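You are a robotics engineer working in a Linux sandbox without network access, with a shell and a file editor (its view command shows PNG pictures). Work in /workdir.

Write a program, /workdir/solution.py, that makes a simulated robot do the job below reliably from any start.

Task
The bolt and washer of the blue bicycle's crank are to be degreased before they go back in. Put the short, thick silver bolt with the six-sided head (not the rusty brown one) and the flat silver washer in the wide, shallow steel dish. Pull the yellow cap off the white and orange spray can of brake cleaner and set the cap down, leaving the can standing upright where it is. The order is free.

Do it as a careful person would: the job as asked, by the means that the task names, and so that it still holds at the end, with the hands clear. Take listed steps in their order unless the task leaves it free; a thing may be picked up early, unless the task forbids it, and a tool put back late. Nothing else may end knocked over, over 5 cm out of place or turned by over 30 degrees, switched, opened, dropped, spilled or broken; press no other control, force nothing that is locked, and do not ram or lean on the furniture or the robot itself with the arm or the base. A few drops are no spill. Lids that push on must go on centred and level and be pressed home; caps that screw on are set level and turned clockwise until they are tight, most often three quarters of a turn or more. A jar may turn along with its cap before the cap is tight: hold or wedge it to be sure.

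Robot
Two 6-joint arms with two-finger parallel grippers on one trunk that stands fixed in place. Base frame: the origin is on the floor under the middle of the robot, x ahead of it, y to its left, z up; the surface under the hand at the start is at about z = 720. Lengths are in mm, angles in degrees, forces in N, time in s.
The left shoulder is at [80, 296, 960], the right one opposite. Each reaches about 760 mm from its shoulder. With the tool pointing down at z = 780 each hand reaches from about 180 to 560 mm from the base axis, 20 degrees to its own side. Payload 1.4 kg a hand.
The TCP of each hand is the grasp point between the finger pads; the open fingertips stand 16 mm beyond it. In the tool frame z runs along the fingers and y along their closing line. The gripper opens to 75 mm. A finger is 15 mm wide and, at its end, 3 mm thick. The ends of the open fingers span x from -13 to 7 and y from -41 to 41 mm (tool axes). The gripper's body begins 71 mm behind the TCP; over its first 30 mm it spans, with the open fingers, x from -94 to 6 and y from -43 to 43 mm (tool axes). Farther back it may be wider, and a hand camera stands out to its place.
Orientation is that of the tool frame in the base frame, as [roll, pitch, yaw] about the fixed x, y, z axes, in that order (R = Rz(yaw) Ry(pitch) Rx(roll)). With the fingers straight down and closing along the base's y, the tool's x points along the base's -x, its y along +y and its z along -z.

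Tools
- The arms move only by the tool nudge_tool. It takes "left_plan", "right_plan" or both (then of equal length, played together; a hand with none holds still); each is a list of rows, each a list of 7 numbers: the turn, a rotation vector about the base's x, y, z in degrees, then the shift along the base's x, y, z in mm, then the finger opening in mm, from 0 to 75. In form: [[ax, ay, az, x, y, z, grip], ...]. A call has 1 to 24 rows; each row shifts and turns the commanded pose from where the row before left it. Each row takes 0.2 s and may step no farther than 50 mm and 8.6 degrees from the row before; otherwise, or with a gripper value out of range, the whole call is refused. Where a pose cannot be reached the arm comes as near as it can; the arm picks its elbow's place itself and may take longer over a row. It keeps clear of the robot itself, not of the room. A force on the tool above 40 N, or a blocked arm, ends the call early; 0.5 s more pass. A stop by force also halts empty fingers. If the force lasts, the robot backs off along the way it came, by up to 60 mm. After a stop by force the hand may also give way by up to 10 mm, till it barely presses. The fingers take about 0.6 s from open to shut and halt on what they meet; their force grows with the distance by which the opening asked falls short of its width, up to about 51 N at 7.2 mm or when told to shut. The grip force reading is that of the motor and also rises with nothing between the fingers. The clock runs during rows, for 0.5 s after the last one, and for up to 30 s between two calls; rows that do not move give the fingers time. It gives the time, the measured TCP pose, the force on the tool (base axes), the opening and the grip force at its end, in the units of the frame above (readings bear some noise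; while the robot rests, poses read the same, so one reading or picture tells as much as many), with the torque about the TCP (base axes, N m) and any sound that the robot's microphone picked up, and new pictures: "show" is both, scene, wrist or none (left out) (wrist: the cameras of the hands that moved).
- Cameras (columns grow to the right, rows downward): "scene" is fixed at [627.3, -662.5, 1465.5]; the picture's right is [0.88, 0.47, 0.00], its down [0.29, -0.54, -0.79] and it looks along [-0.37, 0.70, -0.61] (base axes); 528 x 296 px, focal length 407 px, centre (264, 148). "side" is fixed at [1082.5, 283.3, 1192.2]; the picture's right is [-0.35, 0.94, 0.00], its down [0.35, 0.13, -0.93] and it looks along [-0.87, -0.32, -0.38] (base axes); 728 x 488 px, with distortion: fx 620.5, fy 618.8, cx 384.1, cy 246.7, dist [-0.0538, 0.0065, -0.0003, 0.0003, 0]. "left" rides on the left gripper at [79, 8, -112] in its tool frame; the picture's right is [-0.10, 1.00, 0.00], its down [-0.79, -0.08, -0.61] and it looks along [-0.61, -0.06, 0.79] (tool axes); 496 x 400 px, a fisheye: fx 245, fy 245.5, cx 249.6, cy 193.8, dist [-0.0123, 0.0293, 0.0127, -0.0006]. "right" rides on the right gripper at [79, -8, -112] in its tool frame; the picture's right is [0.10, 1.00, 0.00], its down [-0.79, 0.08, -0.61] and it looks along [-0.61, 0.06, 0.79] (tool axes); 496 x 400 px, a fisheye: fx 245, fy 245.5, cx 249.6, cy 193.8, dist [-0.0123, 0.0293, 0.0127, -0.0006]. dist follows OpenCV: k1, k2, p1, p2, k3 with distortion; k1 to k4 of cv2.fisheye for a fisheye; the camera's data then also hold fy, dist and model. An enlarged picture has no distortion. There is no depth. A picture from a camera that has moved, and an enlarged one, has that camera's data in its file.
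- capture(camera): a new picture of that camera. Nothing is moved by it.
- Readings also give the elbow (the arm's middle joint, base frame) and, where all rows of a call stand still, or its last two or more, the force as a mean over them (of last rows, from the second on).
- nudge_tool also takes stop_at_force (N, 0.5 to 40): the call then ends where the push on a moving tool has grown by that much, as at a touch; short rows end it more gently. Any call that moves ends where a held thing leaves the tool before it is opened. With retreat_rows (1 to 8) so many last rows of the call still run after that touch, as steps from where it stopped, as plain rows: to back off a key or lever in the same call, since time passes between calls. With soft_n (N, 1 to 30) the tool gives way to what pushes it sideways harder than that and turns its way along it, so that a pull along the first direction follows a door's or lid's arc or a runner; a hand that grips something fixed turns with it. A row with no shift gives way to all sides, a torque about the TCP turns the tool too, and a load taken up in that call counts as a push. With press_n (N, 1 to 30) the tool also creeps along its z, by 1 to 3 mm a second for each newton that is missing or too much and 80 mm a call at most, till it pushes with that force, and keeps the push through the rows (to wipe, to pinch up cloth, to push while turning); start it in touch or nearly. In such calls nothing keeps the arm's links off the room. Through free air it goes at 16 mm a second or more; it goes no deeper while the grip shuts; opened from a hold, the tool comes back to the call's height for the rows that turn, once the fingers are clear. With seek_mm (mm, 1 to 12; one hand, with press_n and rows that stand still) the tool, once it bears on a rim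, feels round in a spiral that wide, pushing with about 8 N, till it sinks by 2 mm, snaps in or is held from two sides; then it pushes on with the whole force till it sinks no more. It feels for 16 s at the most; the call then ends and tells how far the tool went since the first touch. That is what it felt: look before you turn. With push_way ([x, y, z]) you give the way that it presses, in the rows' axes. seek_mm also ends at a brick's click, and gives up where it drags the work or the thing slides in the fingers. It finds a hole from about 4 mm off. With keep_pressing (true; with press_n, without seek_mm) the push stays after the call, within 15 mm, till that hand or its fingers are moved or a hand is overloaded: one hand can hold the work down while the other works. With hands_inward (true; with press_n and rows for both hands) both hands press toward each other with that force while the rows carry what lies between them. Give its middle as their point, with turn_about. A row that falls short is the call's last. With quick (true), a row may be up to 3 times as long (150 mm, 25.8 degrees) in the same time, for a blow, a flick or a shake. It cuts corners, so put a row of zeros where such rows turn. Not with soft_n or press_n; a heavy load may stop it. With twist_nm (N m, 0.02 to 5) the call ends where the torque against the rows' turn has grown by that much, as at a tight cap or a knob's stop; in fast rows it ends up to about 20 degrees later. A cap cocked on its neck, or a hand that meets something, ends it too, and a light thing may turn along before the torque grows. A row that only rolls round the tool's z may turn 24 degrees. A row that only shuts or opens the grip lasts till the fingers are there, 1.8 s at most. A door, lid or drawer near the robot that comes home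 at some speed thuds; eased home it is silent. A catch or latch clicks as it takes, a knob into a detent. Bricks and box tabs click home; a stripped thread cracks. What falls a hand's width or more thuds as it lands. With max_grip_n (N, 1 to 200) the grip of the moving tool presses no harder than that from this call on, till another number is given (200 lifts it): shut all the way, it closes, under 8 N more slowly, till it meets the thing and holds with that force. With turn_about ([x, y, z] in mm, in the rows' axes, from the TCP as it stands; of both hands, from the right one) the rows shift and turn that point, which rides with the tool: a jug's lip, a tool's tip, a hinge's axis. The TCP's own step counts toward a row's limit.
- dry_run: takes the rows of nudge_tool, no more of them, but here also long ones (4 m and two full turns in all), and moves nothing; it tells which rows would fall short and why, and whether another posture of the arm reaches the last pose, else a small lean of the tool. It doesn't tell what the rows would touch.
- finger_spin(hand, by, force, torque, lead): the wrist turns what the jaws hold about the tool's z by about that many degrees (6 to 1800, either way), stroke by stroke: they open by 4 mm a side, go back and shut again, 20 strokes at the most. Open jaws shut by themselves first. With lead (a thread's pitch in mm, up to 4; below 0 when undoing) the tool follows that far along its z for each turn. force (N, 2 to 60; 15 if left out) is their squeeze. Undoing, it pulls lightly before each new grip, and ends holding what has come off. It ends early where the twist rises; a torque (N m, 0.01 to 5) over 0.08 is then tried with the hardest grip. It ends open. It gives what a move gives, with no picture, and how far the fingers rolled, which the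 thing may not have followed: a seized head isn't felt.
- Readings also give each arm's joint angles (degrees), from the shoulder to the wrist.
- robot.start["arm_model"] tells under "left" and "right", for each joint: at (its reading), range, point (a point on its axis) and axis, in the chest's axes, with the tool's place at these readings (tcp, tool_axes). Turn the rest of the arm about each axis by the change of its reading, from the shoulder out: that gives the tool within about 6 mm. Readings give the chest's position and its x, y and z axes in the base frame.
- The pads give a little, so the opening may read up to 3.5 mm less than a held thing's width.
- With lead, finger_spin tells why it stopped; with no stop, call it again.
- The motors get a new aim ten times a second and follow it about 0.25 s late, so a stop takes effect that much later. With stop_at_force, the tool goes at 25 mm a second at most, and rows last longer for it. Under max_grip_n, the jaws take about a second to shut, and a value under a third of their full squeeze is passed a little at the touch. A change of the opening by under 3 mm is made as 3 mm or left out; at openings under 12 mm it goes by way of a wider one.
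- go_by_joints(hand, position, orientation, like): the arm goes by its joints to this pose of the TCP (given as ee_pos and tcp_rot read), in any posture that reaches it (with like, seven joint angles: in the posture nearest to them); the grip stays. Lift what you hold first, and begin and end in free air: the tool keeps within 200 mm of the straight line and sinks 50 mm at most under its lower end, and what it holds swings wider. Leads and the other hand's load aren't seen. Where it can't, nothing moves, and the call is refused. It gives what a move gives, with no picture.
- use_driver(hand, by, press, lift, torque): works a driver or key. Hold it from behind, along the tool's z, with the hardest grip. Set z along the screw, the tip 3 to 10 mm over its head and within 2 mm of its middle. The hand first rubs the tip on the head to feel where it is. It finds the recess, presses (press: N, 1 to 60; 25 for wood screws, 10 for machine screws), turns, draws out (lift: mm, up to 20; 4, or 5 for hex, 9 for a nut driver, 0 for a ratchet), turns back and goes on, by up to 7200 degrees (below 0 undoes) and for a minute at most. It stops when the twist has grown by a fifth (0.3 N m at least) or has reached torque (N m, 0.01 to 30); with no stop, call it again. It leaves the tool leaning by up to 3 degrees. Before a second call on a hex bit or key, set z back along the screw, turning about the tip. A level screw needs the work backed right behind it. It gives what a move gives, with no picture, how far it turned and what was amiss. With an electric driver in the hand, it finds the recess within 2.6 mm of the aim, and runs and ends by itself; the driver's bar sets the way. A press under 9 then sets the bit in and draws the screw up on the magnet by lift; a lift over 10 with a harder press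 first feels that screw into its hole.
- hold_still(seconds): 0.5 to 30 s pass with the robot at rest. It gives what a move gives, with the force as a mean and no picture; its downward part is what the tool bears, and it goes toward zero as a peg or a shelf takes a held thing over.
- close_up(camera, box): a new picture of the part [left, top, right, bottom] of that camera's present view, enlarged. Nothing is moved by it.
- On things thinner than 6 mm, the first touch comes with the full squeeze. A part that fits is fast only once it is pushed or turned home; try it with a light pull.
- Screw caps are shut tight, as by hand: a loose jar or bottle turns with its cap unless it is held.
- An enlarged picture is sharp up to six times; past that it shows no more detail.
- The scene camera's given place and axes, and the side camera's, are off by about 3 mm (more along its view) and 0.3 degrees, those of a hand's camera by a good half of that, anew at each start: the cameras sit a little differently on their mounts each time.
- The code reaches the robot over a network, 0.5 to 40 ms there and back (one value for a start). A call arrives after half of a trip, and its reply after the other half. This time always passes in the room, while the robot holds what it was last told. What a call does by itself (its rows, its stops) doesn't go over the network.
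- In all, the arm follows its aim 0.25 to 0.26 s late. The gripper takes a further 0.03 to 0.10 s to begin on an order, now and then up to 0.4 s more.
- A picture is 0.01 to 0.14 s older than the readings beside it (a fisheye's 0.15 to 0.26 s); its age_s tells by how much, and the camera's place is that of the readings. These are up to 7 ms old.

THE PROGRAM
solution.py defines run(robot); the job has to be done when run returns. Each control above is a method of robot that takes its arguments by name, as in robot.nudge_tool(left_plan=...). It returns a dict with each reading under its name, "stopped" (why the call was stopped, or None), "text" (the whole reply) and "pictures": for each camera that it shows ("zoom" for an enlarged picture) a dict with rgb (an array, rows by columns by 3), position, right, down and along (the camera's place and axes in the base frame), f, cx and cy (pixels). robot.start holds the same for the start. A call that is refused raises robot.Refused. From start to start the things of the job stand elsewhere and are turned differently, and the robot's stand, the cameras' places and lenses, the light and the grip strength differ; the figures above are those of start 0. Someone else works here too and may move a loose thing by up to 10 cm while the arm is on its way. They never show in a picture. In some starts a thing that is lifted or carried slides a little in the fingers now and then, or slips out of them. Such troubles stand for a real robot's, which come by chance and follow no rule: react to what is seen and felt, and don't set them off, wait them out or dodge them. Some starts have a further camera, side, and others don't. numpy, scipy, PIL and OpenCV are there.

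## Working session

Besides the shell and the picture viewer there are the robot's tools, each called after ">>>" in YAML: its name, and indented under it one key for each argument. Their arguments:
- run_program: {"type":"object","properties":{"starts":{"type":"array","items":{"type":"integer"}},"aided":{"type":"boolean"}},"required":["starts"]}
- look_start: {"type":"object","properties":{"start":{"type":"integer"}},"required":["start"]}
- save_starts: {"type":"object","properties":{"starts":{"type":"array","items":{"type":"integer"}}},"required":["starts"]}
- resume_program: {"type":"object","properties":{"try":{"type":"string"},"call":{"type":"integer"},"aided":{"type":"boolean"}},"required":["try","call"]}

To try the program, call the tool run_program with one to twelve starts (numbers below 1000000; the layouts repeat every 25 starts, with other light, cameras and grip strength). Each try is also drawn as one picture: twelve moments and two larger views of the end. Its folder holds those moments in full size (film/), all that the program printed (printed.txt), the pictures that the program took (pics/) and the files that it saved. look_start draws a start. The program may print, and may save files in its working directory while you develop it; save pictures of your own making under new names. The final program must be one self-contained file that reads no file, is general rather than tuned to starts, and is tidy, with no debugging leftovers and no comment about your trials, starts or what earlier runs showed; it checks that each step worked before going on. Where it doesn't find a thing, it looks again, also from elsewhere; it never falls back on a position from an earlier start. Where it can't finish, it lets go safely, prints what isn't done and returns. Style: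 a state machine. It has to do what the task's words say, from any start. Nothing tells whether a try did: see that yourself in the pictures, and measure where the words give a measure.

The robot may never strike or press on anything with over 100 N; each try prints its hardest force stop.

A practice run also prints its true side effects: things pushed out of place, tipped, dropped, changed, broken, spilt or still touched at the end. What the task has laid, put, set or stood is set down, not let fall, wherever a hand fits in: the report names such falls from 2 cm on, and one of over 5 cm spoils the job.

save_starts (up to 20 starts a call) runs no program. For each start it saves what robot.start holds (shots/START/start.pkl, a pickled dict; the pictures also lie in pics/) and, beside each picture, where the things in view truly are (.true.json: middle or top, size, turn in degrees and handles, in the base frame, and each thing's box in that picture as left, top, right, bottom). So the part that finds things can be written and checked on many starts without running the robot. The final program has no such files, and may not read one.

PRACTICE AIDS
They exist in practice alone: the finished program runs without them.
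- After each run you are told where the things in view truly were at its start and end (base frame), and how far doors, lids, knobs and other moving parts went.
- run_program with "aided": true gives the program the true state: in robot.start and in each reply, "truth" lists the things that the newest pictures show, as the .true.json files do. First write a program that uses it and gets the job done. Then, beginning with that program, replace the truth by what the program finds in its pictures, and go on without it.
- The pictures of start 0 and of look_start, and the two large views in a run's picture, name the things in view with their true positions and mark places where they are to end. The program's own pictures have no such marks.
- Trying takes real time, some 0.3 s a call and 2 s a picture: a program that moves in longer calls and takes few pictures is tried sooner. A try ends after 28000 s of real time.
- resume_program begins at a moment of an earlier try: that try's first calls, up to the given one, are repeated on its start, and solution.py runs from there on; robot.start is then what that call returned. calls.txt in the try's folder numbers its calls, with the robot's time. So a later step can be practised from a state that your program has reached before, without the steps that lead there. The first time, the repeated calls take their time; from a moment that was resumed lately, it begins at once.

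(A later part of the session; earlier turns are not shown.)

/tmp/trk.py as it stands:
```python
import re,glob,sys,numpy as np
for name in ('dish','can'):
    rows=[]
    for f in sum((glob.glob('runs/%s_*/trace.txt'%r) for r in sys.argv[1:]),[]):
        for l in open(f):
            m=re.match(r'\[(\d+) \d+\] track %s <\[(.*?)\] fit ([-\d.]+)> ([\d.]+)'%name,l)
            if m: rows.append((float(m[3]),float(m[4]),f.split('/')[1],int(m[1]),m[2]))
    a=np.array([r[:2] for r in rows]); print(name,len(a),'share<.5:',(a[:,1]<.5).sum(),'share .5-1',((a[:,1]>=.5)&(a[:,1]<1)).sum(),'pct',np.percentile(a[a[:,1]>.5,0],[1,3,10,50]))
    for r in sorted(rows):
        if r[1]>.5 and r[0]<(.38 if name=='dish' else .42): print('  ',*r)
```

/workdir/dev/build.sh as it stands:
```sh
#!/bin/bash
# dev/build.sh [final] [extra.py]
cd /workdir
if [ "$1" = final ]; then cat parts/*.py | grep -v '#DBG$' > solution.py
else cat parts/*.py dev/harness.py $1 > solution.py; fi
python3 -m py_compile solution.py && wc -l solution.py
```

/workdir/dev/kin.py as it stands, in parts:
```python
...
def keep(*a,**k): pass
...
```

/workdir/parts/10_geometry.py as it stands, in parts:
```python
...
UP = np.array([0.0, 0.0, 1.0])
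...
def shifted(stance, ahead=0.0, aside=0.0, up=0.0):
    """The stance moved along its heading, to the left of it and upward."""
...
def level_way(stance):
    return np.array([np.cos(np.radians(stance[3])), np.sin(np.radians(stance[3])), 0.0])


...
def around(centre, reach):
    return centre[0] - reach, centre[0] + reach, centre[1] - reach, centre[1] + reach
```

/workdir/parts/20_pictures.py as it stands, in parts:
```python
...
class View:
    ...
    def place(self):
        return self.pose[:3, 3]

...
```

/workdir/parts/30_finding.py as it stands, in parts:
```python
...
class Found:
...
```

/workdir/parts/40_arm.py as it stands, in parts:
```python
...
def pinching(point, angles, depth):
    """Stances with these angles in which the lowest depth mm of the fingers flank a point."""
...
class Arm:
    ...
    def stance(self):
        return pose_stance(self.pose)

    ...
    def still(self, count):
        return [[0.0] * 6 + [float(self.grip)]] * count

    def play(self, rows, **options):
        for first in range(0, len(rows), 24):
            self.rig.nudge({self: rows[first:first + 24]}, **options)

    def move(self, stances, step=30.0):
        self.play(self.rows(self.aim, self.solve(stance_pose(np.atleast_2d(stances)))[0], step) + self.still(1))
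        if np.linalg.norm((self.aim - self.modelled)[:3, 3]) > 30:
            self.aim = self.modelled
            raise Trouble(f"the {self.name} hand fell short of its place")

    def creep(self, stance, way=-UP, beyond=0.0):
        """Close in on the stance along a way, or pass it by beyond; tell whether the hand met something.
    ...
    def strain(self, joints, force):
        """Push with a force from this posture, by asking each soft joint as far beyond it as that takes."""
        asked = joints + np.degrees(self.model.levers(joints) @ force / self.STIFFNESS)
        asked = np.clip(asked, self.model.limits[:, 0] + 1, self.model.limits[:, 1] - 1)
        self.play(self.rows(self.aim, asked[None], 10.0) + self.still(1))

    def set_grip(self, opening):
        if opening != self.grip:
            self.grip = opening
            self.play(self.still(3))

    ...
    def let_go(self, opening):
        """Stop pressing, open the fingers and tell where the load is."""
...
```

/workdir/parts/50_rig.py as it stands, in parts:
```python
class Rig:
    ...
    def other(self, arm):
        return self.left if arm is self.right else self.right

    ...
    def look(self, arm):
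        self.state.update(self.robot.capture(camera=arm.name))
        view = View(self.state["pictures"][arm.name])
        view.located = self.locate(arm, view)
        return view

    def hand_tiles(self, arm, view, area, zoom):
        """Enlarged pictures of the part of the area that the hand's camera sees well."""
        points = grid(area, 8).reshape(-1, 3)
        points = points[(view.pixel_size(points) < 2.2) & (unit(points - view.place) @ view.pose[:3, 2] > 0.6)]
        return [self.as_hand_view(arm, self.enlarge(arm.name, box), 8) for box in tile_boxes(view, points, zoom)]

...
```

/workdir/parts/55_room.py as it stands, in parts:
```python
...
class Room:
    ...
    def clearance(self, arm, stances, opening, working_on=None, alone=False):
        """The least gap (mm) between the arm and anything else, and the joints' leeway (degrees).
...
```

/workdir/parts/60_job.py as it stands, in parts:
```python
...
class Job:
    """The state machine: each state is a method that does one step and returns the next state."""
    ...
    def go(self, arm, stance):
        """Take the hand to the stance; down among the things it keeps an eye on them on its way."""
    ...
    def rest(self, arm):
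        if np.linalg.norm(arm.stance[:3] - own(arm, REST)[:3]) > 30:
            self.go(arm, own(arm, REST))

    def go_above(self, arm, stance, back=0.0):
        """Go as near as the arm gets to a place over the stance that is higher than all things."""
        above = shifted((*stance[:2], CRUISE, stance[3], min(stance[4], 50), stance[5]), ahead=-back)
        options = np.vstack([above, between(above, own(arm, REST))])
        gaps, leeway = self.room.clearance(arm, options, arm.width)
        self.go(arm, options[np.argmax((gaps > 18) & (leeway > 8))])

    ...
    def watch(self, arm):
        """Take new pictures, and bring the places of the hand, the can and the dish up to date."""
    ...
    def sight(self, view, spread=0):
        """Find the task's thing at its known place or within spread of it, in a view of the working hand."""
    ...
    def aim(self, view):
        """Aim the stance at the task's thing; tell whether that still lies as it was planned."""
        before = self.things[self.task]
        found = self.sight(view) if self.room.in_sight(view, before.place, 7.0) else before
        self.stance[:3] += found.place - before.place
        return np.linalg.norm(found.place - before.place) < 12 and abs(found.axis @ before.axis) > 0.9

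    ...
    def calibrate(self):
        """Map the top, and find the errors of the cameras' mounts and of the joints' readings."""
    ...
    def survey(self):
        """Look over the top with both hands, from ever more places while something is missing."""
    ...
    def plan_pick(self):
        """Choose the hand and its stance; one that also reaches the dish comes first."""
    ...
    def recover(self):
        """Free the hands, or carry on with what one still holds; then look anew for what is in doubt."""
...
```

```bash
cd /workdir; cat > dev/e10.py <<'E'
class Exp(Job):
    def missing(self): return [n for n in Job.missing(self) if n!="bolt"]
def MAIN(robot):
    J=Exp(robot); J.calibrate(); J.survey(); J.task="washer"; J.plan_pick(); arm=J.arm
    rng=np.random.default_rng(int(abs(robot.start["left_ee_pos"][0])*10))
    trials=[(t,o) for t in (22,30,40) for o in (-4,-2,0,2,4,6)]; rng.shuffle(trials)
    heading=J.stance[3]; home=J.things["washer"].place.copy(); out=open("exp.txt","w")
    arm.set_grip(38.0); J.go_above(arm,J.stance); J.watch(arm)
    for tilt,off in trials:
        try:
            th=J.things["washer"]
            J.stance=pinching(th.place-UP,np.array([[heading,tilt,0.]]),2.0)[0]
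            if J.room.clearance(arm,J.stance,38.,"washer",alone=True)[1][0]<2: continue
            J.go(arm,shifted(J.stance,up=32)); J.aim(J.rig.look(arm))
            arm.creep(shifted(J.stance,up=14)); J.aim(J.rig.look(arm))
            arm.creep(shifted(J.stance,ahead=off),beyond=8.0)
            before=J.things["washer"].place; way=level_way(J.stance); side=np.cross(UP,way)
            arm.strain(arm.joints,-3*UP); e=arm.stance-J.stance
            v=J.rig.look(arm); J.aim(v); e1=arm.stance-J.stance
            tile=J.rig.hand_tiles(arm,v,around(before,9),4)
            arm.set_grip(0.0); w=arm.width
            e2=arm.stance-J.stance
            keep("bottom",views=tile[:1],found=J.things["washer"],name="washer",w=w,off=off,tilt=tilt,pose=arm.pose)
            line="tilt %2d off %4.1f at %4.0f: ahead %4.1f side %4.1f z %4.1f | seen ahead %4.1f z %4.1f dtilt %4.1f | shut %4.1f w %4.1f"%(tilt,off,before[0],e[:3]@way,e[:3]@side,e[2],e1[:3]@way,e1[2],e1[4],e2[:3]@way,w)
            if w>10:
                arm.move(shifted(arm.stance,up=10),8.0); arm.play(arm.still(2)); line+=" %4.1f"%arm.width
                back=J.stance.copy(); back[:2]+=np.clip((home-before)[:2],-15,15); arm.move(shifted(back,up=8),8.0)
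                arm.creep(back,beyond=3.0); before=before+back[:3]-J.stance[:3]; J.things["washer"]=Found(before,UP,1.)
            arm.let_go(38.0); arm.move(shifted(arm.stance,up=60),10.0)
            print(line,end="",file=out)
            d=J.sight(J.rig.look(arm),55).place-before
            print(" | moved %5.1f %5.1f"%(d@way,d@side),file=out,flush=True)
        except Trouble as t:
            print("\n#",tilt,off,str(t)[:60], "w",arm.width,file=out,flush=True)
            try:
                J.recover(); J.survey(); J.task="washer"; J.tries["washer"]=0; J.room.shunned.clear(); J.plan_pick(); arm=J.arm; heading=J.stance[3]
                J.rest(J.rig.other(arm)); arm.set_grip(38.0); J.go_above(arm,J.stance); J.watch(arm)
            except Exception as t: print("gave up",t); return
E
dev/build.sh dev/e10.py
```

```text
1844 solution.py
```

>>> run_program:
  starts: [19,5,44,30,69,55]

```text
start 19: the program ran to its end; ended at 497 s after 646 calls; force stops 0; side effects: none; picture: runs/023_start19/film.png
truly, at the start (base frame, mm): crank bolt middle [368.0, -225.0, 732.0], turned 88.0 degrees; parts dish middle [538.0, 224.0, 741.0], turned 121.0 degrees; 22 mm washer middle [562.0, 56.0, 721.0], turned -1.0 degrees; brake cleaner can middle [459.0, -43.0, 801.0], turned 17.0 degrees; lid middle [459.0, -43.0, 873.0], turned 17.0 degrees
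truly, at the end (base frame, mm): crank bolt middle [368.0, -225.0, 732.0], turned 88.0 degrees; parts dish middle [538.0, 224.0, 741.0], turned 121.0 degrees; 22 mm washer middle [566.0, 53.0, 721.0], turned -27.0 degrees; brake cleaner can middle [459.0, -43.0, 801.0], turned 17.0 degrees; lid middle [459.0, -43.0, 873.0], turned 17.0 degrees; screwdriver middle [758.0, 160.0, 728.0], turned -152.0 degrees; steel pin middle [779.0, 1.0, 723.0], turned -177.0 degrees; 10 mm spanner middle [830.0, 78.0, 723.0], turned 152.0 degrees; crank dust cap middle [842.0, 34.0, 724.0], turned -90.0 degrees; crank dust cap middle [850.0, 100.0, 724.0], turned -90.0 degrees; pliers handle middle [727.0, -214.0, 725.0], turned to 0.0 degrees (shut 0.0, open 28.0); black pliers middle [725.0, -225.0, 725.0], turned 10.0 degrees; open tin middle [380.0, -540.0, 757.0], turned -90.0 degrees; socket wrench middle [853.0, -72.0, 730.0], turned -168.0 degrees; rusty bolt middle [913.0, 51.0, 726.0], turned -90.0 degrees; pliers handle middle [718.0, -270.0, 726.0], turned to 0.0 degrees (shut 0.0, open 28.0)
truly, parts that move: pliers handle turns from 0 (shut) to 28 (open) degrees: 0 at the start, 0 to 0 on the way, 0 at the end; pliers handle turns from 0 (shut) to 28 (open) degrees: 0 at the start, 0 to 0 on the way, 0 at the end
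calls 646, robot time 496, real 686, cpu 60

start 5: the program ran to its end; ended at 452 s after 584 calls; force stops 0; side effects: none; picture: runs/023_start5/film.png
truly, at the start (base frame, mm): crank bolt middle [458.0, -184.0, 732.0], turned -148.0 degrees; parts dish middle [482.0, 191.0, 741.0], turned -72.0 degrees; 22 mm washer middle [579.0, 36.0, 721.0], turned 146.0 degrees; brake cleaner can middle [674.0, -36.0, 801.0], turned -158.0 degrees; open tin middle [380.0, -590.0, 757.0], turned -90.0 degrees; pedal middle [463.0, -741.0, 730.0], turned -10.0 degrees; pedal platform middle [460.0, -754.0, 730.0], turned to 0.0 degrees (shut 0.0, open 360.0)
truly, at the end (base frame, mm): crank bolt middle [458.0, -184.0, 732.0], turned -148.0 degrees; parts dish middle [482.0, 191.0, 741.0], turned -72.0 degrees; 22 mm washer middle [588.0, 30.0, 721.0], turned 163.0 degrees; brake cleaner can middle [674.0, -36.0, 801.0], turned -158.0 degrees; lid middle [674.0, -36.0, 873.0], turned -158.0 degrees; screwdriver middle [758.0, 111.0, 728.0], turned -152.0 degrees; steel pin middle [779.0, -49.0, 723.0], turned -177.0 degrees; 10 mm spanner middle [830.0, 28.0, 723.0], turned 152.0 degrees; crank dust cap middle [842.0, -16.0, 724.0], turned -90.0 degrees; crank dust cap middle [850.0, 50.0, 724.0], turned -90.0 degrees; open tin middle [380.0, -590.0, 757.0], turned -90.0 degrees; pliers handle middle [727.0, -264.0, 725.0], turned to 0.0 degrees (shut 0.0, open 28.0); socket wrench middle [853.0, -122.0, 730.0], turned -168.0 degrees; rusty bolt middle [913.0, 1.0, 726.0], turned -90.0 degrees; black pliers middle [725.0, -275.0, 725.0], turned 10.0 degrees; offset ring spanner middle [935.0, 90.0, 726.0], turned -96.0 degrees
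truly, parts that move: pedal platform turns from 0 (shut) to 360 (open) degrees: 0 at the start, 0 to 0 on the way, 0 at the end; pliers handle turns from 0 (shut) to 28 (open) degrees: 0 at the start, 0 to 0 on the way, 0 at the end; pliers handle turns from 0 (shut) to 28 (open) degrees: 0 at the start, 0 to 0 on the way, 0 at the end; pliers handle turns from 0 (shut) to 28 (open) degrees: 0 at the start, 0 to 0 on the way, 0 at the end
calls 584, robot time 452, real 693, cpu 72

start 44: the program ran to its end; ended at 568 s after 726 calls; force stops 0; side effects: none; picture: runs/023_start44/film.png
truly, at the start (base frame, mm): crank bolt middle [368.0, -225.0, 732.0], turned 88.0 degrees; parts dish middle [538.0, 224.0, 741.0], turned 121.0 degrees; 22 mm washer middle [562.0, 56.0, 721.0], turned -1.0 degrees; brake cleaner can middle [459.0, -43.0, 801.0], turned 17.0 degrees; lid middle [459.0, -43.0, 873.0], turned 17.0 degrees
truly, at the end (base frame, mm): crank bolt middle [368.0, -225.0, 732.0], turned 88.0 degrees; parts dish middle [538.0, 224.0, 741.0], turned 121.0 degrees; 22 mm washer middle [564.0, 56.0, 721.0], turned 154.0 degrees; brake cleaner can middle [459.0, -43.0, 801.0], turned 17.0 degrees; lid middle [459.0, -43.0, 873.0], turned 17.0 degrees; screwdriver middle [758.0, 160.0, 728.0], turned -152.0 degrees; steel pin middle [779.0, 1.0, 723.0], turned -177.0 degrees; 10 mm spanner middle [830.0, 78.0, 723.0], turned 152.0 degrees; crank dust cap middle [842.0, 34.0, 724.0], turned -90.0 degrees; crank dust cap middle [850.0, 100.0, 724.0], turned -90.0 degrees; pliers handle middle [727.0, -214.0, 725.0], turned to 0.0 degrees (shut 0.0, open 28.0); open tin middle [380.0, -540.0, 757.0], turned -90.0 degrees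; black pliers middle [725.0, -225.0, 725.0], turned 10.0 degrees; socket wrench middle [853.0, -72.0, 730.0], turned -168.0 degrees; pliers handle middle [718.0, -270.0, 726.0], turned to 0.0 degrees (shut 0.0, open 28.0); offset ring spanner middle [935.0, 140.0, 726.0], turned -96.0 degrees
truly, parts that move: pliers handle turns from 0 (shut) to 28 (open) degrees: 0 at the start, 0 to 0 on the way, 0 at the end; pliers handle turns from 0 (shut) to 28 (open) degrees: 0 at the start, 0 to 0 on the way, 0 at the end
calls 726, robot time 567, real 752, cpu 66

start 30: the program ran to its end; ended at 508 s after 677 calls; force stops 0; side effects: none; picture: runs/023_start30/film.png
truly, at the start (base frame, mm): crank bolt middle [458.0, -184.0, 732.0], turned -148.0 degrees; parts dish middle [482.0, 191.0, 741.0], turned -72.0 degrees; 22 mm washer middle [579.0, 36.0, 721.0], turned 146.0 degrees; brake cleaner can middle [674.0, -36.0, 801.0], turned -158.0 degrees; lid middle [674.0, -36.0, 873.0], turned -158.0 degrees
truly, at the end (base frame, mm): crank bolt middle [458.0, -184.0, 732.0], turned -148.0 degrees; parts dish middle [482.0, 191.0, 741.0], turned -72.0 degrees; 22 mm washer middle [580.0, 37.0, 721.0], turned 103.0 degrees; brake cleaner can middle [674.0, -36.0, 801.0], turned -158.0 degrees; lid middle [674.0, -36.0, 873.0], turned -158.0 degrees; screwdriver middle [758.0, 110.0, 728.0], turned -152.0 degrees; steel pin middle [779.0, -49.0, 723.0], turned -177.0 degrees; 10 mm spanner middle [830.0, 28.0, 723.0], turned 152.0 degrees; crank dust cap middle [842.0, -16.0, 724.0], turned -90.0 degrees; crank dust cap middle [850.0, 50.0, 724.0], turned -90.0 degrees; open tin middle [380.0, -590.0, 757.0], turned -90.0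 degrees; pliers handle middle [727.0, -264.0, 725.0], turned to 0.0 degrees (shut 0.0, open 28.0); rusty bolt middle [913.0, 1.0, 726.0], turned -90.0 degrees; socket wrench middle [853.0, -122.0, 730.0], turned -168.0 degrees; black pliers middle [725.0, -275.0, 725.0], turned 10.0 degrees; offset ring spanner middle [935.0, 90.0, 726.0], turned -96.0 degrees
truly, parts that move: pliers handle turns from 0 (shut) to 28 (open) degrees: 0 at the start, 0 to 0 on the way, 0 at the end; pliers handle turns from 0 (shut) to 28 (open) degrees: 0 at the start, 0 to 0 on the way, 0 at the end; pliers handle turns from 0 (shut) to 28 (open) degrees: 0 at the start, 0 to 0 on the way, 0 at the end
calls 677, robot time 508, real 804, cpu 112

start 69: the program ran to its end; ended at 408 s after 518 calls; force stops 0; side effects: none; picture: runs/023_start69/film.png
truly, at the start (base frame, mm): crank bolt middle [368.0, -225.0, 732.0], turned 88.0 degrees; parts dish middle [538.0, 224.0, 741.0], turned 121.0 degrees; 22 mm washer middle [562.0, 56.0, 721.0], turned -1.0 degrees; brake cleaner can middle [459.0, -43.0, 801.0], turned 17.0 degrees; lid middle [459.0, -43.0, 873.0], turned 17.0 degrees; open tin middle [380.0, -540.0, 757.0], turned -90.0 degrees; pedal middle [463.0, -691.0, 730.0], turned -10.0 degrees; pedal platform middle [460.0, -704.0, 730.0], turned to 0.0 degrees (shut 0.0, open 360.0)
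truly, at the end (base frame, mm): crank bolt middle [368.0, -225.0, 732.0], turned 88.0 degrees; parts dish middle [538.0, 224.0, 741.0], turned 121.0 degrees; 22 mm washer middle [583.0, 54.0, 721.0], turned 30.0 degrees; brake cleaner can middle [459.0, -43.0, 801.0], turned 17.0 degrees; lid middle [459.0, -43.0, 873.0], turned 17.0 degrees; screwdriver middle [758.0, 160.0, 728.0], turned -152.0 degrees; steel pin middle [779.0, 1.0, 723.0], turned -177.0 degrees; 10 mm spanner middle [830.0, 78.0, 723.0], turned 152.0 degrees; crank dust cap middle [850.0, 100.0, 724.0], turned -90.0 degrees; pliers handle middle [727.0, -214.0, 725.0], turned to 0.0 degrees (shut 0.0, open 28.0); open tin middle [380.0, -540.0, 757.0], turned -90.0 degrees; black pliers middle [725.0, -225.0, 725.0], turned 10.0 degrees; socket wrench middle [853.0, -72.0, 730.0], turned -168.0 degrees; pliers handle middle [718.0, -270.0, 726.0], turned to 0.0 degrees (shut 0.0, open 28.0); offset ring spanner middle [935.0, 140.0, 726.0], turned -96.0 degrees; steel pipe middle [897.0, -134.0, 732.0], turned -157.0 degrees
truly, parts that move: pedal platform turns from 0 (shut) to 360 (open) degrees: 0 at the start, 0 to 0 on the way, 0 at the end; pliers handle turns from 0 (shut) to 28 (open) degrees: 0 at the start, 0 to 0 on the way, 0 at the end; pliers handle turns from 0 (shut) to 28 (open) degrees: 0 at the start, 0 to 0 on the way, 0 at the end
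gave up a move was stopped: a pose is out of reach
calls 518, robot time 408, real 555, cpu 55

start 55: the program ran to its end; ended at 479 s after 636 calls; force stops 0; side effects: none; picture: runs/023_start55/film.png
truly, at the start (base frame, mm): crank bolt middle [458.0, -184.0, 732.0], turned -148.0 degrees; parts dish middle [482.0, 191.0, 741.0], turned -72.0 degrees; 22 mm washer middle [579.0, 36.0, 721.0], turned 146.0 degrees; brake cleaner can middle [674.0, -36.0, 801.0], turned -158.0 degrees; lid middle [674.0, -36.0, 873.0], turned -158.0 degrees
truly, at the end (base frame, mm): crank bolt middle [458.0, -184.0, 732.0], turned -148.0 degrees; parts dish middle [483.0, 190.0, 741.0], turned -75.0 degrees; 22 mm washer middle [580.0, 36.0, 721.0], turned 147.0 degrees; brake cleaner can middle [674.0, -36.0, 801.0], turned -158.0 degrees; lid middle [674.0, -36.0, 873.0], turned -158.0 degrees; screwdriver middle [758.0, 110.0, 728.0], turned -152.0 degrees; steel pin middle [779.0, -49.0, 723.0], turned -177.0 degrees; 10 mm spanner middle [830.0, 28.0, 723.0], turned 152.0 degrees; crank dust cap middle [842.0, -16.0, 724.0], turned -90.0 degrees; crank dust cap middle [850.0, 50.0, 724.0], turned -90.0 degrees; open tin middle [380.0, -590.0, 757.0], turned -90.0 degrees; pliers handle middle [727.0, -264.0, 725.0], turned to 0.0 degrees (shut 0.0, open 28.0); rusty bolt middle [913.0, 1.0, 726.0], turned -90.0 degrees; socket wrench middle [853.0, -122.0, 730.0], turned -168.0 degrees; black pliers middle [725.0, -275.0, 725.0], turned 10.0 degrees; offset ring spanner middle [935.0, 90.0, 726.0], turned -96.0 degrees
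truly, parts that move: pliers handle turns from 0 (shut) to 28 (open) degrees: 0 at the start, 0 to 0 on the way, 0 at the end; pliers handle turns from 0 (shut) to 28 (open) degrees: 0 at the start, 0 to 0 on the way, 0 at the end; pliers handle turns from 0 (shut) to 28 (open) degrees: 0 at the start, 0 to 0 on the way, 0 at the end
calls 636, robot time 478, real 777, cpu 94
```

```bash
cd /workdir; for s in 19 44 69 5 30 55; do grep -H "^tilt" runs/023_start$s/exp.txt | sed "s/runs.023_start//; s/.exp.txt:/ /"; done | awk '{w=""; for(i=1;i<=NF;i++) if($i=="w") w=$(i+1); print $3, $9, $1, "z",$13,"seen",$17,"shut",$24,"w",w, $(NF-1),$NF}' | sort -k1,1n -k2,2n | awk '{printf "%s%s", $0, (NR%2? "   ||   ":"\n")}'; echo; grep -h "^#" runs/023_*/exp.txt
```

```text
22 -7.3 19 z -2.0 seen -8.5 shut -8.2 w 0.0 6.6 -0.8   ||   22 -5.9 69 z -0.7 seen -5.9 shut -6.5 w 0.0 2.8 -2.2
22 -3.6 44 z 0.1 seen -3.3 shut -3.7 w 17.8 6.1 1.2   ||   22 -3.1 44 z -0.6 seen -2.5 shut -3.7 w 0.0 18.5 5.8
22 -1.2 19 z -0.7 seen -1.0 shut -1.4 w 17.7 1.2 -1.6   ||   22 1.0 69 z -0.7 seen 1.5 shut 1.4 w 17.8 -1.2 2.5
22 1.2 44 z -0.6 seen 1.6 shut 0.3 w 17.8 -1.2 0.7   ||   22 1.4 44 z -0.3 seen 1.8 shut 1.5 w 17.8 -0.2 1.3
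22 3.2 19 z -1.2 seen 3.9 shut 3.3 w 17.7 -2.3 -1.6   ||   22 3.8 44 z -0.2 seen 4.7 shut 4.5 w 18.0 -3.0 1.7
22 5.8 19 z -1.0 seen 6.2 shut 6.4 w 18.0 -5.6 -1.4   ||   22 8.1 44 z -0.6 seen 8.7 shut 8.1 w 0.0 -5.9 1.2
30 -6.5 69 z -0.8 seen -6.1 shut -9.4 w 0.0 3.7 -0.4   ||   30 -5.9 19 z -0.9 seen -5.1 shut -7.7 w 0.0 3.4 -0.6
30 -5.3 5 z -1.4 seen -4.3 shut -4.3 w 17.8 10.1 -3.2   ||   30 -5.3 69 z -0.8 seen -4.8 shut -6.0 w 0.0 18.0 6.8
30 -4.4 55 z -0.5 seen -3.5 shut -4.2 w 0.0 11.1 2.2   ||   30 -4.3 44 z 0.1 seen -4.0 shut -6.3 w 0.0 2.9 5.0
30 -3.8 5 z -1.6 seen -1.4 shut -1.5 w 17.8 -1.0 0.5   ||   30 -3.4 55 z -1.2 seen -2.3 shut -2.5 w 17.9 1.4 -0.0
30 -3.0 44 z -0.6 seen -2.7 shut -3.3 w 0.0 10.8 1.6   ||   30 -2.7 30 z -0.2 seen 0.7 shut 0.5 w 17.8 0.5 -0.3
30 -2.7 30 z 0.0 seen -2.4 shut -2.6 w 17.8 3.2 -1.1   ||   30 -2.1 44 z -0.1 seen -1.8 shut -3.1 w 0.0 10.4 3.3
30 -2.1 55 z -0.9 seen -0.3 shut -0.5 w 17.9 2.3 0.1   ||   30 -1.0 5 z -0.9 seen -0.1 shut -0.2 w 17.8 3.4 -1.5
30 -0.4 19 z -0.9 seen 0.1 shut -0.1 w 17.7 2.3 -1.1   ||   30 -0.3 19 z -1.5 seen -0.4 shut -0.3 w 17.7 2.8 -1.3
30 -0.3 5 z -1.2 seen 1.2 shut 1.1 w 17.8 -1.5 -2.1   ||   30 1.1 19 z -0.4 seen 2.2 shut 2.1 w 17.7 -1.3 -2.8
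30 1.3 44 z -0.0 seen 1.3 shut 0.6 w 18.0 -6.8 0.3   ||   30 2.0 30 z -0.2 seen 3.1 shut 3.4 w 17.8 -5.5 -0.6
30 2.2 55 z -1.3 seen 2.8 shut 2.2 w 17.9 -0.8 1.9   ||   30 2.3 69 z -0.6 seen 2.9 shut 2.7 w 17.8 -6.0 2.5
30 2.6 55 z -0.8 seen 2.6 shut 2.3 w 17.9 -3.7 0.5   ||   30 2.8 69 z -0.8 seen 3.0 shut 1.4 w 0.0 -27.2 8.8
30 2.9 44 z -0.7 seen 3.3 shut 3.0 w 17.8 -3.9 2.6   ||   30 3.2 30 z -0.9 seen 3.9 shut 3.9 w 17.9 -4.7 0.3
30 4.3 5 z -1.4 seen 5.5 shut 5.4 w 17.8 -5.5 -4.1   ||   30 4.4 5 z -1.1 seen 4.0 shut 3.7 w 17.8 -6.2 -0.2
30 4.8 19 z -1.6 seen 5.6 shut 5.2 w 18.0 -4.7 -2.3   ||   30 4.8 30 z -0.2 seen 5.2 shut 5.5 w 0.0 -21.8 -2.3
30 5.4 19 z -0.7 seen 5.8 shut 4.9 w 0.0 -12.2 0.3   ||   30 6.1 69 z -0.5 seen 6.5 shut 5.8 w 17.9 -2.6 1.8
30 7.2 44 z -0.8 seen 7.3 shut 6.7 w 0.0 -6.2 1.0   ||   30 8.4 55 z -0.8 seen 6.9 shut 6.9 w 17.9 -9.9 -1.8
40 -9.6 55 z 7.0 seen -11.9 shut -12.1 w 0.0 1.4 -0.0   ||   40 -5.6 44 z -0.1 seen -5.6 shut -6.1 w 0.0 10.9 -0.5
40 -5.2 55 z -1.1 seen -5.2 shut -6.2 w 0.0 17.2 -0.6   ||   40 -4.8 30 z -0.6 seen -4.0 shut -4.1 w 17.9 9.8 1.0
40 -4.5 19 z -0.7 seen -4.1 shut -4.5 w 0.0 18.0 -4.1   ||   40 -4.5 5 z -0.7 seen -3.8 shut -3.7 w 17.8 6.9 -2.1
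40 -4.3 69 z -0.7 seen -3.8 shut -3.9 w 17.8 6.8 1.5   ||   40 -4.2 5 z 11.0 seen -9.5 shut -11.8 w 0.0 1.3 -0.0
40 -2.4 69 z -0.9 seen -1.4 shut -1.5 w 17.7 4.4 2.9   ||   40 -2.1 44 z -0.7 seen -2.3 shut -2.5 w 18.0 4.9 2.8
40 -1.7 19 z -0.7 seen -2.0 shut -2.9 w 18.0 3.7 -1.3   ||   40 -0.6 5 z -0.7 seen 0.2 shut -0.0 w 17.8 -0.0 -4.2
40 -0.3 69 z -0.8 seen 0.2 shut -0.1 w 17.8 -2.6 1.8   ||   40 -0.2 19 z -0.8 seen -0.8 shut -1.4 w 17.7 0.7 -2.3
40 -0.2 44 z -0.6 seen 0.2 shut -0.0 w 20.4 0.9 -0.9   ||   40 0.5 19 z -0.9 seen 0.2 shut -0.4 w 0.0 20.3 4.1
40 0.7 55 z -0.8 seen 0.9 shut 0.7 w 17.9 -0.6 0.1   ||   40 0.8 5 z -0.8 seen 0.6 shut 0.4 w 17.8 1.1 -2.2
40 1.2 69 z -0.4 seen 1.0 shut 0.9 w 17.7 -3.2 0.2   ||   40 1.8 55 z -0.7 seen 3.1 shut 3.0 w 17.6 -4.0 0.2
40 3.0 44 z -0.5 seen 2.8 shut 2.0 w 17.5 -0.3 0.7   ||   40 3.3 30 z -0.5 seen 2.7 shut 2.4 w 17.9 -3.1 -0.9
40 3.7 30 z 1.9 seen 8.5 shut 8.1 w 0.0 -11.4 -2.5   ||   40 4.8 19 z 0.1 seen 6.2 shut 5.0 w 0.0 -15.4 -4.8
40 4.8 5 z -0.7 seen 5.4 shut 5.5 w 17.8 -8.3 1.3   ||   40 5.3 44 z -0.3 seen 5.7 shut 5.1 w 0.0 -44.3 -5.8
40 5.5 55 z -0.4 seen 5.5 shut 5.2 w 0.0 -40.2 2.3   ||   40 5.8 19 z -1.1 seen 6.0 shut 5.7 w 17.7 -4.7 -2.3
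40 6.0 44 z -0.3 seen 6.8 shut 6.2 w 0.0 -29.8 2.0   ||   40 7.0 69 z -0.4 seen 7.5 shut 6.4 w 0.0 -7.1 2.8
40 7.4 30 z -0.5 seen 8.7 shut 8.4 w 0.0 -10.2 1.5   ||   
# 30 0 the washer is not where it was w 38.1
# 40 -2 the washer is not where it was w 37.9
# 40 0 the washer is not where it was w 37.8
# 40 -2 the washer is not where it was w 38.0
# 40 4 a move was stopped: stopped in row 2 (left hand): the held t w 0.0
# 22 -2 the washer is not where it was w 37.8
# 22 4 the washer is not where it was w 38.0
```

```bash
cd /workdir; python3 /tmp/trk.py 015 016 019 022 | cut -c1-90 | awk '{printf "%s%s", $0, (NR%2? " || ":"\n")}' | head -60
```

```text
dish 1590 share<.5: 12 share .5-1 72 pct [0.44 0.54 0.62 0.73] ||    0.04 0.96 022_start21 93 373. 140. 762.
   0.06 1.52 022_start16 115 392. 213. 762. ||    0.06 1.58 022_start16 93 391. 205. 762.
   0.06 1.81 016_start19 141 531. 210. 762. ||    0.08 1.48 022_start16 118 391. 207. 762.
   0.08 1.52 022_start16 121 384. 211. 762. ||    0.13 1.54 022_start16 137 381. 205. 762.
   0.29 0.79 015_start3 150 437. 225. 762. ||    0.31 2.0 016_start19 138 540. 222. 762.
can 1488 share<.5: 20 share .5-1 69 pct [0.35 0.39 0.5  0.7 ] ||    0.03 1.04 016_start5 268 670.9 -20.  808. 
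   0.04 0.66 016_start19 480 450.6 -56.1 808.  ||    0.1 1.11 016_start5 271 660.9 -20.  808. 
   0.1 1.13 016_start5 274 662.9 -25.  808.  ||    0.15 2.0 016_start19 486 454.6 -33.1 808. 
   0.21 0.51 022_start16 497 514.9  57.6 808.  ||    0.22 1.17 022_start19 612 463.2 -46.  808. 
   0.32 0.8 022_start16 537 515.9  60.6 808.  ||    0.32 1.45 019_start19 1089 466.1 -46.  808. 
   0.33 0.98 019_start5 458 673.8 -25.4 808.  ||    0.33 2.0 019_start19 1086 465.1 -45.  808. 
   0.34 1.41 022_start19 640 461.2 -46.  808.  ||    0.34 1.71 022_start19 621 462.2 -46.  808. 
   0.34 2.0 019_start19 1027 462.1 -46.  808.  ||    0.35 1.11 019_start1 821 491.7 -78.6 808. 
   0.35 1.54 022_start1 589 490.6 -79.1 808.  ||    0.35 2.0 022_start19 720 462.2 -47.  808. 
   0.36 1.49 019_start21 592 486.8 -58.6 808.  ||    0.36 1.53 022_start1 583 489.6 -80.1 808. 
   0.36 1.54 022_start1 619 489.6 -80.1 808.  ||    0.36 1.62 022_start1 586 488.6 -81.1 808. 
   0.36 1.62 022_start1 628 488.6 -81.1 808.  ||    0.36 2.0 016_start19 498 503.7 -78.  808. 
   0.37 1.43 022_start21 430 487.8 -62.6 808.  ||    0.37 1.52 022_start1 625 491.6 -78.1 808. 
   0.37 1.59 022_start1 622 488.6 -81.1 808.  ||    0.37 1.6 022_start16 475 513.9  58.6 808. 
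   0.37 1.67 022_start16 481 512.9  56.6 808.  ||    0.37 1.69 022_start19 650 458.2 -50.  808. 
   0.37 1.73 022_start21 531 487.8 -54.6 808.  ||    0.37 2.0 022_start19 618 465.2 -53.  808. 
   0.37 2.0 022_start19 633 464.2 -46.  808.  ||    0.37 2.0 022_start19 670 458.2 -51.  808. 
   0.38 1.22 019_start19 980 468.1 -55.  808.  ||    0.38 1.58 022_start1 574 490.6 -79.1 808. 
   0.38 1.63 022_start1 580 488.6 -81.1 808.  ||    0.38 1.65 022_start1 571 488.6 -81.1 808. 
   0.38 1.65 022_start1 616 488.6 -80.1 808.  ||    0.38 1.65 022_start16 484 513.9  57.6 808. 
   0.38 1.67 022_start1 607 488.6 -81.1 808.  ||    0.38 2.0 019_start1 835 488.7 -81.6 808. 
   0.39 1.31 022_start21 534 487.8 -53.6 808.  ||    0.39 1.52 019_start23 493 446.7 -86.8 808. 
   0.39 1.57 022_start1 610 488.6 -81.1 808.  ||    0.39 1.86 022_start19 684 461.2 -47.  808. 
   0.39 1.88 019_start23 490 443.7 -87.8 808.  ||    0.39 2.0 019_start19 993 467.1 -57.  808. 
   0.4 1.11 019_start9 1039 418.7 -13.1 808.  ||    0.4 1.28 016_start5 280 659.5 -10.1 808. 
   0.4 1.51 019_start21 422 485.8 -54.6 808.  ||    0.4 1.58 022_start1 595 490.6 -80.1 808. 
   0.4 1.74 022_start1 577 487.6 -81.1 808.  ||    0.4 1.75 022_start1 613 487.6 -81.1 808. 
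   0.4 2.0 015_start3 272 485.8  59.7 808.  ||    0.4 2.0 022_start19 661 461.2 -46.  808. 
   0.41 1.49 022_start16 478 513.9  54.6 808.  ||    0.41 1.69 022_start1 592 487.6 -81.1 808. 
   0.41 2.0 019_start19 1000 464.1 -46.  808.  ||    0.41 2.0 019_start19 1037 459.1 -52.  808. 
   0.41 2.0 022_start19 625 462.2 -46.  808.  || 
```

```bash
cd /workdir; awk '{n=substr($1,2)+0} n>=809 && n<=873' runs/022_start5/trace.txt | grep -v "track\|creep" | cut -c1-150
```

```text
[809 740] locate left True [641.79  34.86 825.98] [-0.11  0.26  0.26] [-0.14  0.04  0.29]
[809 740] aim left True <[671.9 -34.4 808. ] fit 0.70> [ 1. -3.  0.]
[810 742]    nudge left 3 [660.3  27.  814.2] F [-6.6  1.2  2.4] w 75.10 g 0.10 
[811 743]    nudge left 3 [663.   19.9 813.4] F [-6.4  0.7  2.1] w 75.10 g 0.00 
[812 744]    nudge left 3 [665.4  15.6 811.8] F [-7.5  2.3  1.7] w 75.10 g 0.00 
[813 745]    nudge left 2 [665.1  11.3 811. ] F [-6.2  3.   2.2] w 75.10 g 0.00 
[814 746]    nudge left 2 [665.6   9.8 809.4] F [-7.9  2.1  1.8] w 75.10 g 0.00 
[815 747]    nudge left 2 [666.5   7.8 809.5] F [-7.   2.2  1.9] w 75.10 g 0.00 
[816 748]    nudge left 2 [667.3   5.2 810.2] F [-7.5  1.9  1.8] w 75.10 g 0.10 
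[817 748] locate left True [654.15  11.47 820.31] [0.03 2.75 0.22] [0.05 0.   0.12]
[817 748] aim left True <[671.9 -35.4 808. ] fit 0.69> [ 1. -4.  0.]
[818 749]    nudge left 3 [670.5  -2.2 810.1] F [-7.2  2.   1.8] w 75.10 g 0.10 
[819 750]    nudge left 3 [671.9 -10.2 810. ] F [-8.4  2.7  2.9] w 75.10 g 0.10 
[820 752]    nudge left 3 [675.2 -16.6 810.3] F [-6.7  2.1  1.7] w 75.10 g 0.10 
[821 753]    nudge left 3 [677.2 -22.1 809.8] F [-7.9  3.5  2.1] w 75.10 g 0.10 
[822 754]    nudge left 2 [678.6 -25.8 810.6] F [ 1.8 -0.8 -0.5] w 75.10 g 0.10 
[823 755]    nudge left 2 [677.9 -29.  809.5] F [-8.8  3.7  3.2] w 75.10 g 0.10 
[824 756]    nudge left 2 [680.  -30.9 810. ] F [-3.4  1.1  2.1] w 75.10 g 0.10 
[825 756]    nudge left 2 [681.5 -33.8 810.2] F [ 3.  -1.4  1.1] w 75.10 g 0.10 
[826 758]    nudge left 3 [682.2 -33.1 810.6] F [-3.6  1.4  1.5] w 65.20 g 53.20 
[826 758] STATE grip_cap
[826 758] route right 18 0 [[589.0, -176.0, 968.0, 69.0, 42.0, -1.0], [664.0, -109.0, 892.0, 84.0, 85.0, 0.0]]
[827 760]    nudge right 6 [ 636.5 -134.5  951.6] F [4.6 0.  0.9] w 74.90 g 0.10 
[828 760] locate right True [ 636.49 -125.74  940.77] [-3.01  0.72 -0.49] [-0.56  0.43 -0.01]
[830 761]    nudge right 4 [ 665.4 -111.6  928.6] F [-7.9 -1.6  3.4] w 74.90 g 0.10 
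[831 761] locate right False [ 669.31 -101.27  918.09] [ 0. -0.  0.] [ 0. -0.  0.]
[831 761] aim right False <[661.9 -23.4 806. ] fit 0.70> [-10.  12.  -2.]
[832 764]    nudge right 6 [ 656.7 -104.8  900.9] F [0.6 0.  1.2] w 74.90 g 0.00 
[833 765]    nudge right 4 [652.2 -96.2 892.8] F [ 3.8 -1.1  0.9] w 74.90 g 0.10 
[834 766]    nudge right 3 [651.1 -90.8 892.3] F [-2.7 -0.2 -0.9] w 74.90 g 0.10 
[835 767]    nudge right 2 [652.5 -87.6 896.4] F [-7.  -0.8  2.5] w 74.90 g 0.10 
[836 768]    nudge right 2 [652.4 -85.1 893.8] F [-6.7 -1.5  1.3] w 74.90 g 0.00 
[837 769]    nudge right 2 [653.6 -82.6 893.5] F [-8.  -1.8  2. ] w 74.90 g 0.00 
[838 770]    nudge right 2 [653.5 -80.1 893.5] F [-7.7 -1.3  1.1] w 74.90 g 0.00 
[839 770] locate right False [656.86 -70.35 882.76] [0. 0. 0.] [-0. -0.  0.]
[839 770] aim right False <[660.9 -25.4 806. ] fit 0.67> [-11.  10.  -2.]
[840 771]    nudge right 3 [654.6 -72.4 894.4] F [-5.8 -0.2  1.2] w 74.90 g 0.20 
[841 772]    nudge right 3 [654.5 -63.9 892.5] F [-8.3 -2.4  1.5] w 74.90 g 0.00 
[842 774]    nudge right 3 [655.7 -57.9 892.6] F [-7.1 -2.   2.1] w 74.90 g 0.20 
[843 774]    nudge right 2 [656.9 -52.7 890.8] F [2.5 0.3 0.4] w 74.90 g 0.10 
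[844 776]    nudge right 2 [656.1 -49.8 890.6] F [-1.8 -0.8  0.4] w 74.90 g 0.00 
[845 776]    nudge right 2 [655.  -46.7 890.8] F [-4.3 -0.6 -0.1] w 74.90 g 0.00 
[846 777]    nudge right 2 [655.6 -44.2 894.1] F [-6.8 -1.1  0.1] w 74.90 g 0.10 
[847 779]    nudge right 3 [657.7 -43.9 896.7] F [-3.7 -0.7  0.9] w 64.30 g 52.60 
[847 779] STATE pull_cap
[848 780]    nudge left 6 [682.7 -32.9 809. ] F [ 3.5 -0.8  4.3] w 65.20 g 52.90 
[849 782]    nudge right 6 [661.  -37.4 918.4] F [-1.7  0.4 -1.9] w 64.30 g 52.60 
[849 782] pulled 3.00 [ 3.87  6.86 21.59]
[849 782] STATE lift_cap
[850 783]    nudge right 3 [661.  -39.8 929.6] F [ 2.   0.8 -2.2] w 64.30 g 52.60 
[851 784]    nudge right 3 [658.2 -41.1 940. ] F [ 7.3  0.7 -2.1] w 64.30 g 52.50 
[852 786]    nudge right 3 [656.9 -41.5 950.1] F [ 6.7  1.5 -2. ] w 64.30 g 52.70 
[853 787]    nudge right 3 [656.3 -44.4 950. ] F [-0.4  0.3 -2.2] w 64.30 g 53.20 
[854 788]    nudge right 2 [657.1 -44.4 957.6] F [-1.2 -1.8 -2. ] w 64.30 g 53.20 
[855 788]    nudge right 2 [657.1 -44.9 957.5] F [ 0.4  0.5 -3.3] w 64.30 g 53.00 
[856 789]    nudge right 2 [656.4 -45.4 959.2] F [-0.8  0.7 -2.6] w 64.30 g 52.50 
[857 790]    nudge right 2 [658.  -44.9 968.2] F [-2.1  0.6 -1.2] w 64.30 g 52.60 
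[858 792]    nudge right 7 [ 652.2 -101.5  968.5] F [ 5.  2. -2.] w 64.30 g 53.40 
[859 794]    nudge left 6 [680.9 -32.  797.1] F [ 6.1 -1.4  0.4] w 65.20 g 52.90 
[860 796]    nudge left 3 [683.4 -32.  803.9] F [-1.9  0.5  1.5] w 75.10 g 0.00 
[861 798]    nudge left 10 [663.5   7.4 832.5] F [-7.9  0.3  2.6] w 75.10 g 0.10 
[861 798] TROUBLE the left hand fell short of its place
[861 798] STATE recover
[862 800]    nudge right 4 [ 652.1 -101.6  968.9] F [ 7.2  0.8 -0.5] w 64.30 g 52.90 
[863 801]    nudge left 5 [655.1  40.2 779.8] F [ 2.8 -0.7  0.1] w 75.10 g 0.00 
[863 801] route left 18 500 [[643.0, 47.0, 790.0, -68.0, 75.0, -4.0], [643.0, 47.0, 850.0, -68.0, 75.0, -4.0], [290.0, 400.0, 985.0, 0.0, 5.0, 0.0]]
[864 803]    nudge left 6 [622.   88.3 810.6] F [ 5.5 -1.7 -2.7] w 75.10 g 0.00 
[864 803] TROUBLE the left hand fell short of its place
[864 803] STATE recover
[865 805]    nudge right 4 [ 652.2 -101.6  969.3] F [ 6.5  0.5 -0.1] w 64.30 g 52.70 
[866 806]    nudge left 2 [620.8  88.6 809.4] F [ 4.  -0.6 -2.2] w 75.10 g 0.00 
[866 806] route left 18 0 [[610.0, 94.0, 819.0, -60.0, 65.0, -8.0], [290.0, 400.0, 985.0, 0.0, 5.0, 0.0]]
[867 807]    nudge left 6 [545.5 160.6 849.1] F [ 2.9 -1.2 -1.4] w 75.10 g 0.10 
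[868 807] locate left True [540.92 160.49 857.09] [ 3.16 -3.25 -0.81] [ 0.05 -0.23 -0.44]
[870 810]    nudge left 6 [468.1 233.3 891.8] F [ 3.3 -1.5 -0.8] w 75.10 g 0.00 
[871 810] locate left True [466.67 232.92 897.61] [0.3  0.28 0.13] [ 0.08 -0.05 -0.09]
[873 813]    nudge left 13 [287.5 396.2 991.9] F [ 2.  -0.8 -0.5] w 75.10 g 0.10 
[873 813] STATE carry
```

```bash
cd /workdir; sed -n '858,866p' runs/022_start5/calls.txt | cut -c1-400; sed -n '729,732p' runs/022_start5/calls.txt | cut -c1-400; awk '{n=substr($1,2)+0} n>=713 && n<=745' runs/022_start5/trace.txt | grep -v "track\|creep" | cut -c1-190; awk '{n=substr($1,2)+0} n>=622 && n<=645' runs/022_start5/trace.txt | grep -v "track\|creep" | cut -c1-150
```

```text
858 792.3 s nudge_tool
859 794.0 s nudge_tool
860 795.8 s nudge_tool
861 798.3 s nudge_tool
862 799.6 s nudge_tool
863 801.2 s nudge_tool
864 803.4 s nudge_tool
865 804.8 s nudge_tool
866 805.7 s nudge_tool
729 685.3 s nudge_tool
730 686.0 s nudge_tool
731 687.4 s nudge_tool
732 688.3 s nudge_tool
[714 669]    nudge right 4 [ 658.4 -112.8  837.7] F [-14.    0.8   1.6] w 74.90 g 0.00 
[715 669] locate right True [ 653.58 -104.05  817.24] [ -9.02  -0.39 -12.23] [-0.22  2.63  0.14]
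[715 669] aim right True <[671.9 -31.4 808. ] fit 0.67> [2. 2. 0.]
[716 671]    nudge right 4 [ 663.3 -110.1  838.8] F [-9.4 -0.6  1.5] w 74.90 g 0.10 
[717 672]    nudge right 3 [ 665.6 -101.9  841.5] F [-6.9 -2.   1.7] w 74.90 g 0.10 
[718 673]    nudge right 3 [658.7 -98.4 812.8] F [-0.7 -1.4 -2.7] w 74.90 g 0.00 
[719 674]    nudge right 5 [671.4 -94.2 848.9] F [-0.6  1.1 -1.7] w 74.90 g 0.00 
[720 676]    nudge right 3 [673.4 -91.  848.4] F [-1.1  1.4 -0.1] w 74.90 g 0.00 
[721 677]    nudge right 3 [670.5 -89.  841.9] F [-1.8 -1.4 -0.2] w 74.90 g 0.10 
[722 678]    nudge right 2 [671.1 -86.4 845.3] F [-2.5 -2.1  0.5] w 74.90 g 0.10 
[723 678] locate right False [667.6  -77.6  823.64] [ 0. -0.  0.] [ 0. -0.  0.]
[723 678] aim right False <[668.9 -28.4 798. ] fit 0.49> [ -1.   5. -10.]
[724 680]    nudge right 4 [674.7 -78.3 846.8] F [-5.3 -2.4  1.6] w 74.90 g 0.00 
[725 681]    nudge right 4 [671.2 -71.9 838.8] F [-7.5 -1.7  2.5] w 74.90 g 0.00 
[726 682]    nudge right 3 [667.8 -61.9 824. ] F [ 4.5  2.  -1.6] w 74.90 g 0.20 
[727 683]    nudge right 3 [667.4 -58.9 824.1] F [-18.5  -4.2   2. ] w 74.90 g 0.20 
[728 684]    nudge right 3 [667.4 -58.  824. ] F [-18.9  -4.7   2.5] w 75.10 g 0.30 
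[729 685]    nudge right 3 [669.3 -53.5 823.3] F [-1.7 -1.  -1.5] w 74.90 g 0.60 
[730 686]    nudge right 3 [669.9 -53.5 824.8] F [ 0.  -0.3 -1.3] w 74.90 g 0.30  right hand out of reach, approached as far as the arm can: row 1 (row 1: the arm is stretched; short by 4.0 
[730 686] TROUBLE a move was stopped: a pose is out of reach
[730 686] STATE recover
[731 687]    nudge left 4 [586.2 121.5 950.7] F [-1.6  0.6 -0.7] w 75.10 g 0.10 
[732 688]    nudge right 2 [669.9 -53.4 824.9] F [ 0.  -0.3 -1.5] w 74.90 g 0.40 
[733 691]    nudge right 10 [ 669.3 -110.9  845.9] F [-8.5 -0.6  1.4] w 74.90 g 0.20 
[734 692]    nudge left 2 [586.1 121.5 950.5] F [-1.6  0.2  0.3] w 75.10 g 0.10 
[735 692] locate left True [580.87 123.14 954.88] [-0.03 -0.51 -0.2 ] [ 0.02 -0.   -0.01]
[736 692] route left 18 0 [[581.0, 123.0, 955.0, -59.0, 43.0, 0.0], [290.0, 400.0, 985.0, 0.0, 5.0, 0.0]]
[737 697]    nudge left 19 [295.3 392.  983.5] F [3.2 0.5 1.6] w 75.10 g 0.10 
[738 697] locate right True [ 665.86 -101.53  835.84] [ 1.65  1.01 12.23] [ 0.42 -2.49 -0.51]
[739 697] route right 18 0 [[666.0, -102.0, 836.0, 84.0, 78.0, -4.0], [290.0, -400.0, 985.0, -0.0, 5.0, -0.0]]
[740 699]    nudge right 6 [ 597.  -164.5  892.1] F [7.6 0.  0.1] w 74.90 g 0.10 
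[741 699] locate right True [ 629.05 -154.56  924.11] [37.54  1.15 41.59] [ 0.   -6.67  0.48]
[743 702]    nudge right 8 [ 481.5 -226.7  893.7] F [ 2.7  0.  -0.7] w 74.90 g 0.10 
[744 702] locate right True [ 484.11 -219.33  885.63] [-27.49  -1.12 -27.53] [-0.2   6.53  0.16]
[622 599]    nudge right 3 [662.  -53.4 886.2] F [ 1.6  1.4 -4.8] w 64.10 g 52.20 
[623 600]    nudge left 3 [683.4 -31.7 806. ] F [-7.6  3.5  9.6] w 65.30 g 52.70 
[624 601]    nudge right 3 [665.5 -52.2 913.4] F [ 7.2  1.9 -3.1] w 64.10 g 53.00  heard: pop
[624 601] pulled 6.00 [ 4.81  0.73 29.59]
[624 601] STATE lift_cap
[625 602]    nudge right 2 [667.3 -52.1 919.4] F [ 8.5  2.  -2.1] w 68.00 g 0.00 
[626 604]    nudge left 9 [684.6 -31.8 807.1] F [-6.5  1.1  2.2] w 65.30 g 53.00 
[627 606]    nudge right 3 [666.7 -53.3 917.5] F [ 7.8  1.7 -2.3] w 68.00 g 0.10 
[628 607]    nudge right 3 [666.2 -52.9 916.6] F [-5.1 -1.4  0. ] w 0.00 g 41.40 
[628 607] TROUBLE slip
[628 607] STATE recover
[629 608]    nudge right 4 [666.2 -52.9 916.7] F [-6.  -0.4  0. ] w 0.00 g 41.20 
[630 610]    nudge left 2 [684.6 -31.2 808.5] F [-0.3 -0.5  0.5] w 65.30 g 52.80 
[631 611]    nudge left 3 [684.9 -31.6 808.9] F [0.1 0.1 0.4] w 75.10 g 0.00 
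[632 613]    nudge left 10 [658.9  28.4 796.5] F [ 6.7 -1.9 -2.6] w 75.10 g 0.10 
[633 614]    nudge right 2 [666.5 -53.  917.2] F [ 1.9 -0.2 -0.8] w 0.00 g 40.50 
[634 616]    nudge right 3 [666.8 -53.1 917.6] F [1.1 0.6 0.6] w 74.90 g 0.10 
[635 618]    nudge right 10 [ 661.1 -115.9  907.5] F [13.7  1.8 -3.3] w 74.90 g 0.00 
[636 618] locate right False [ 669.06 -104.41  898.18] [0. 0. 0.] [ 0. -0. -0.]
[637 618] route right 18 0 [[669.0, -104.0, 898.0, 84.0, 87.0, -6.0], [290.0, -400.0, 985.0, -0.0, 5.0, -0.0]]
[638 620]    nudge right 6 [ 585.8 -172.3  923.1] F [ 5.9 -0.6 -0.7] w 74.90 g 0.10 
[639 620] locate right True [ 589.96 -163.22  913.54] [ 0.94 -0.45  1.54] [ 0.02 -0.08 -0.32]
[641 625]    nudge right 20 [ 288.  -409.4  986.5] F [-1.6  2.5 -2.4] w 74.90 g 0.00 
[642 625] locate left True [644.62  32.27 807.14] [-1.76 -3.33 -0.43] [ 0.   -0.08  0.55]
[643 625] route left 18 500 [[645.0, 32.0, 807.0, -67.0, 79.0, -1.0], [621.0, 87.0, 867.0, -67.0, 79.0, -1.0], [290.0, 400.0, 985.0, 0.0, 5.0, 0.0]]
[644 628]    nudge left 6 [620.   97.1 856.8] F [ 5.2 -0.8 -2.1] w 75.10 g 0.10 
[645 628] locate left True [608.42  99.74 866.83] [ 2.57  0.24 -0.29] [-0.13 -0.   -0.53]
```

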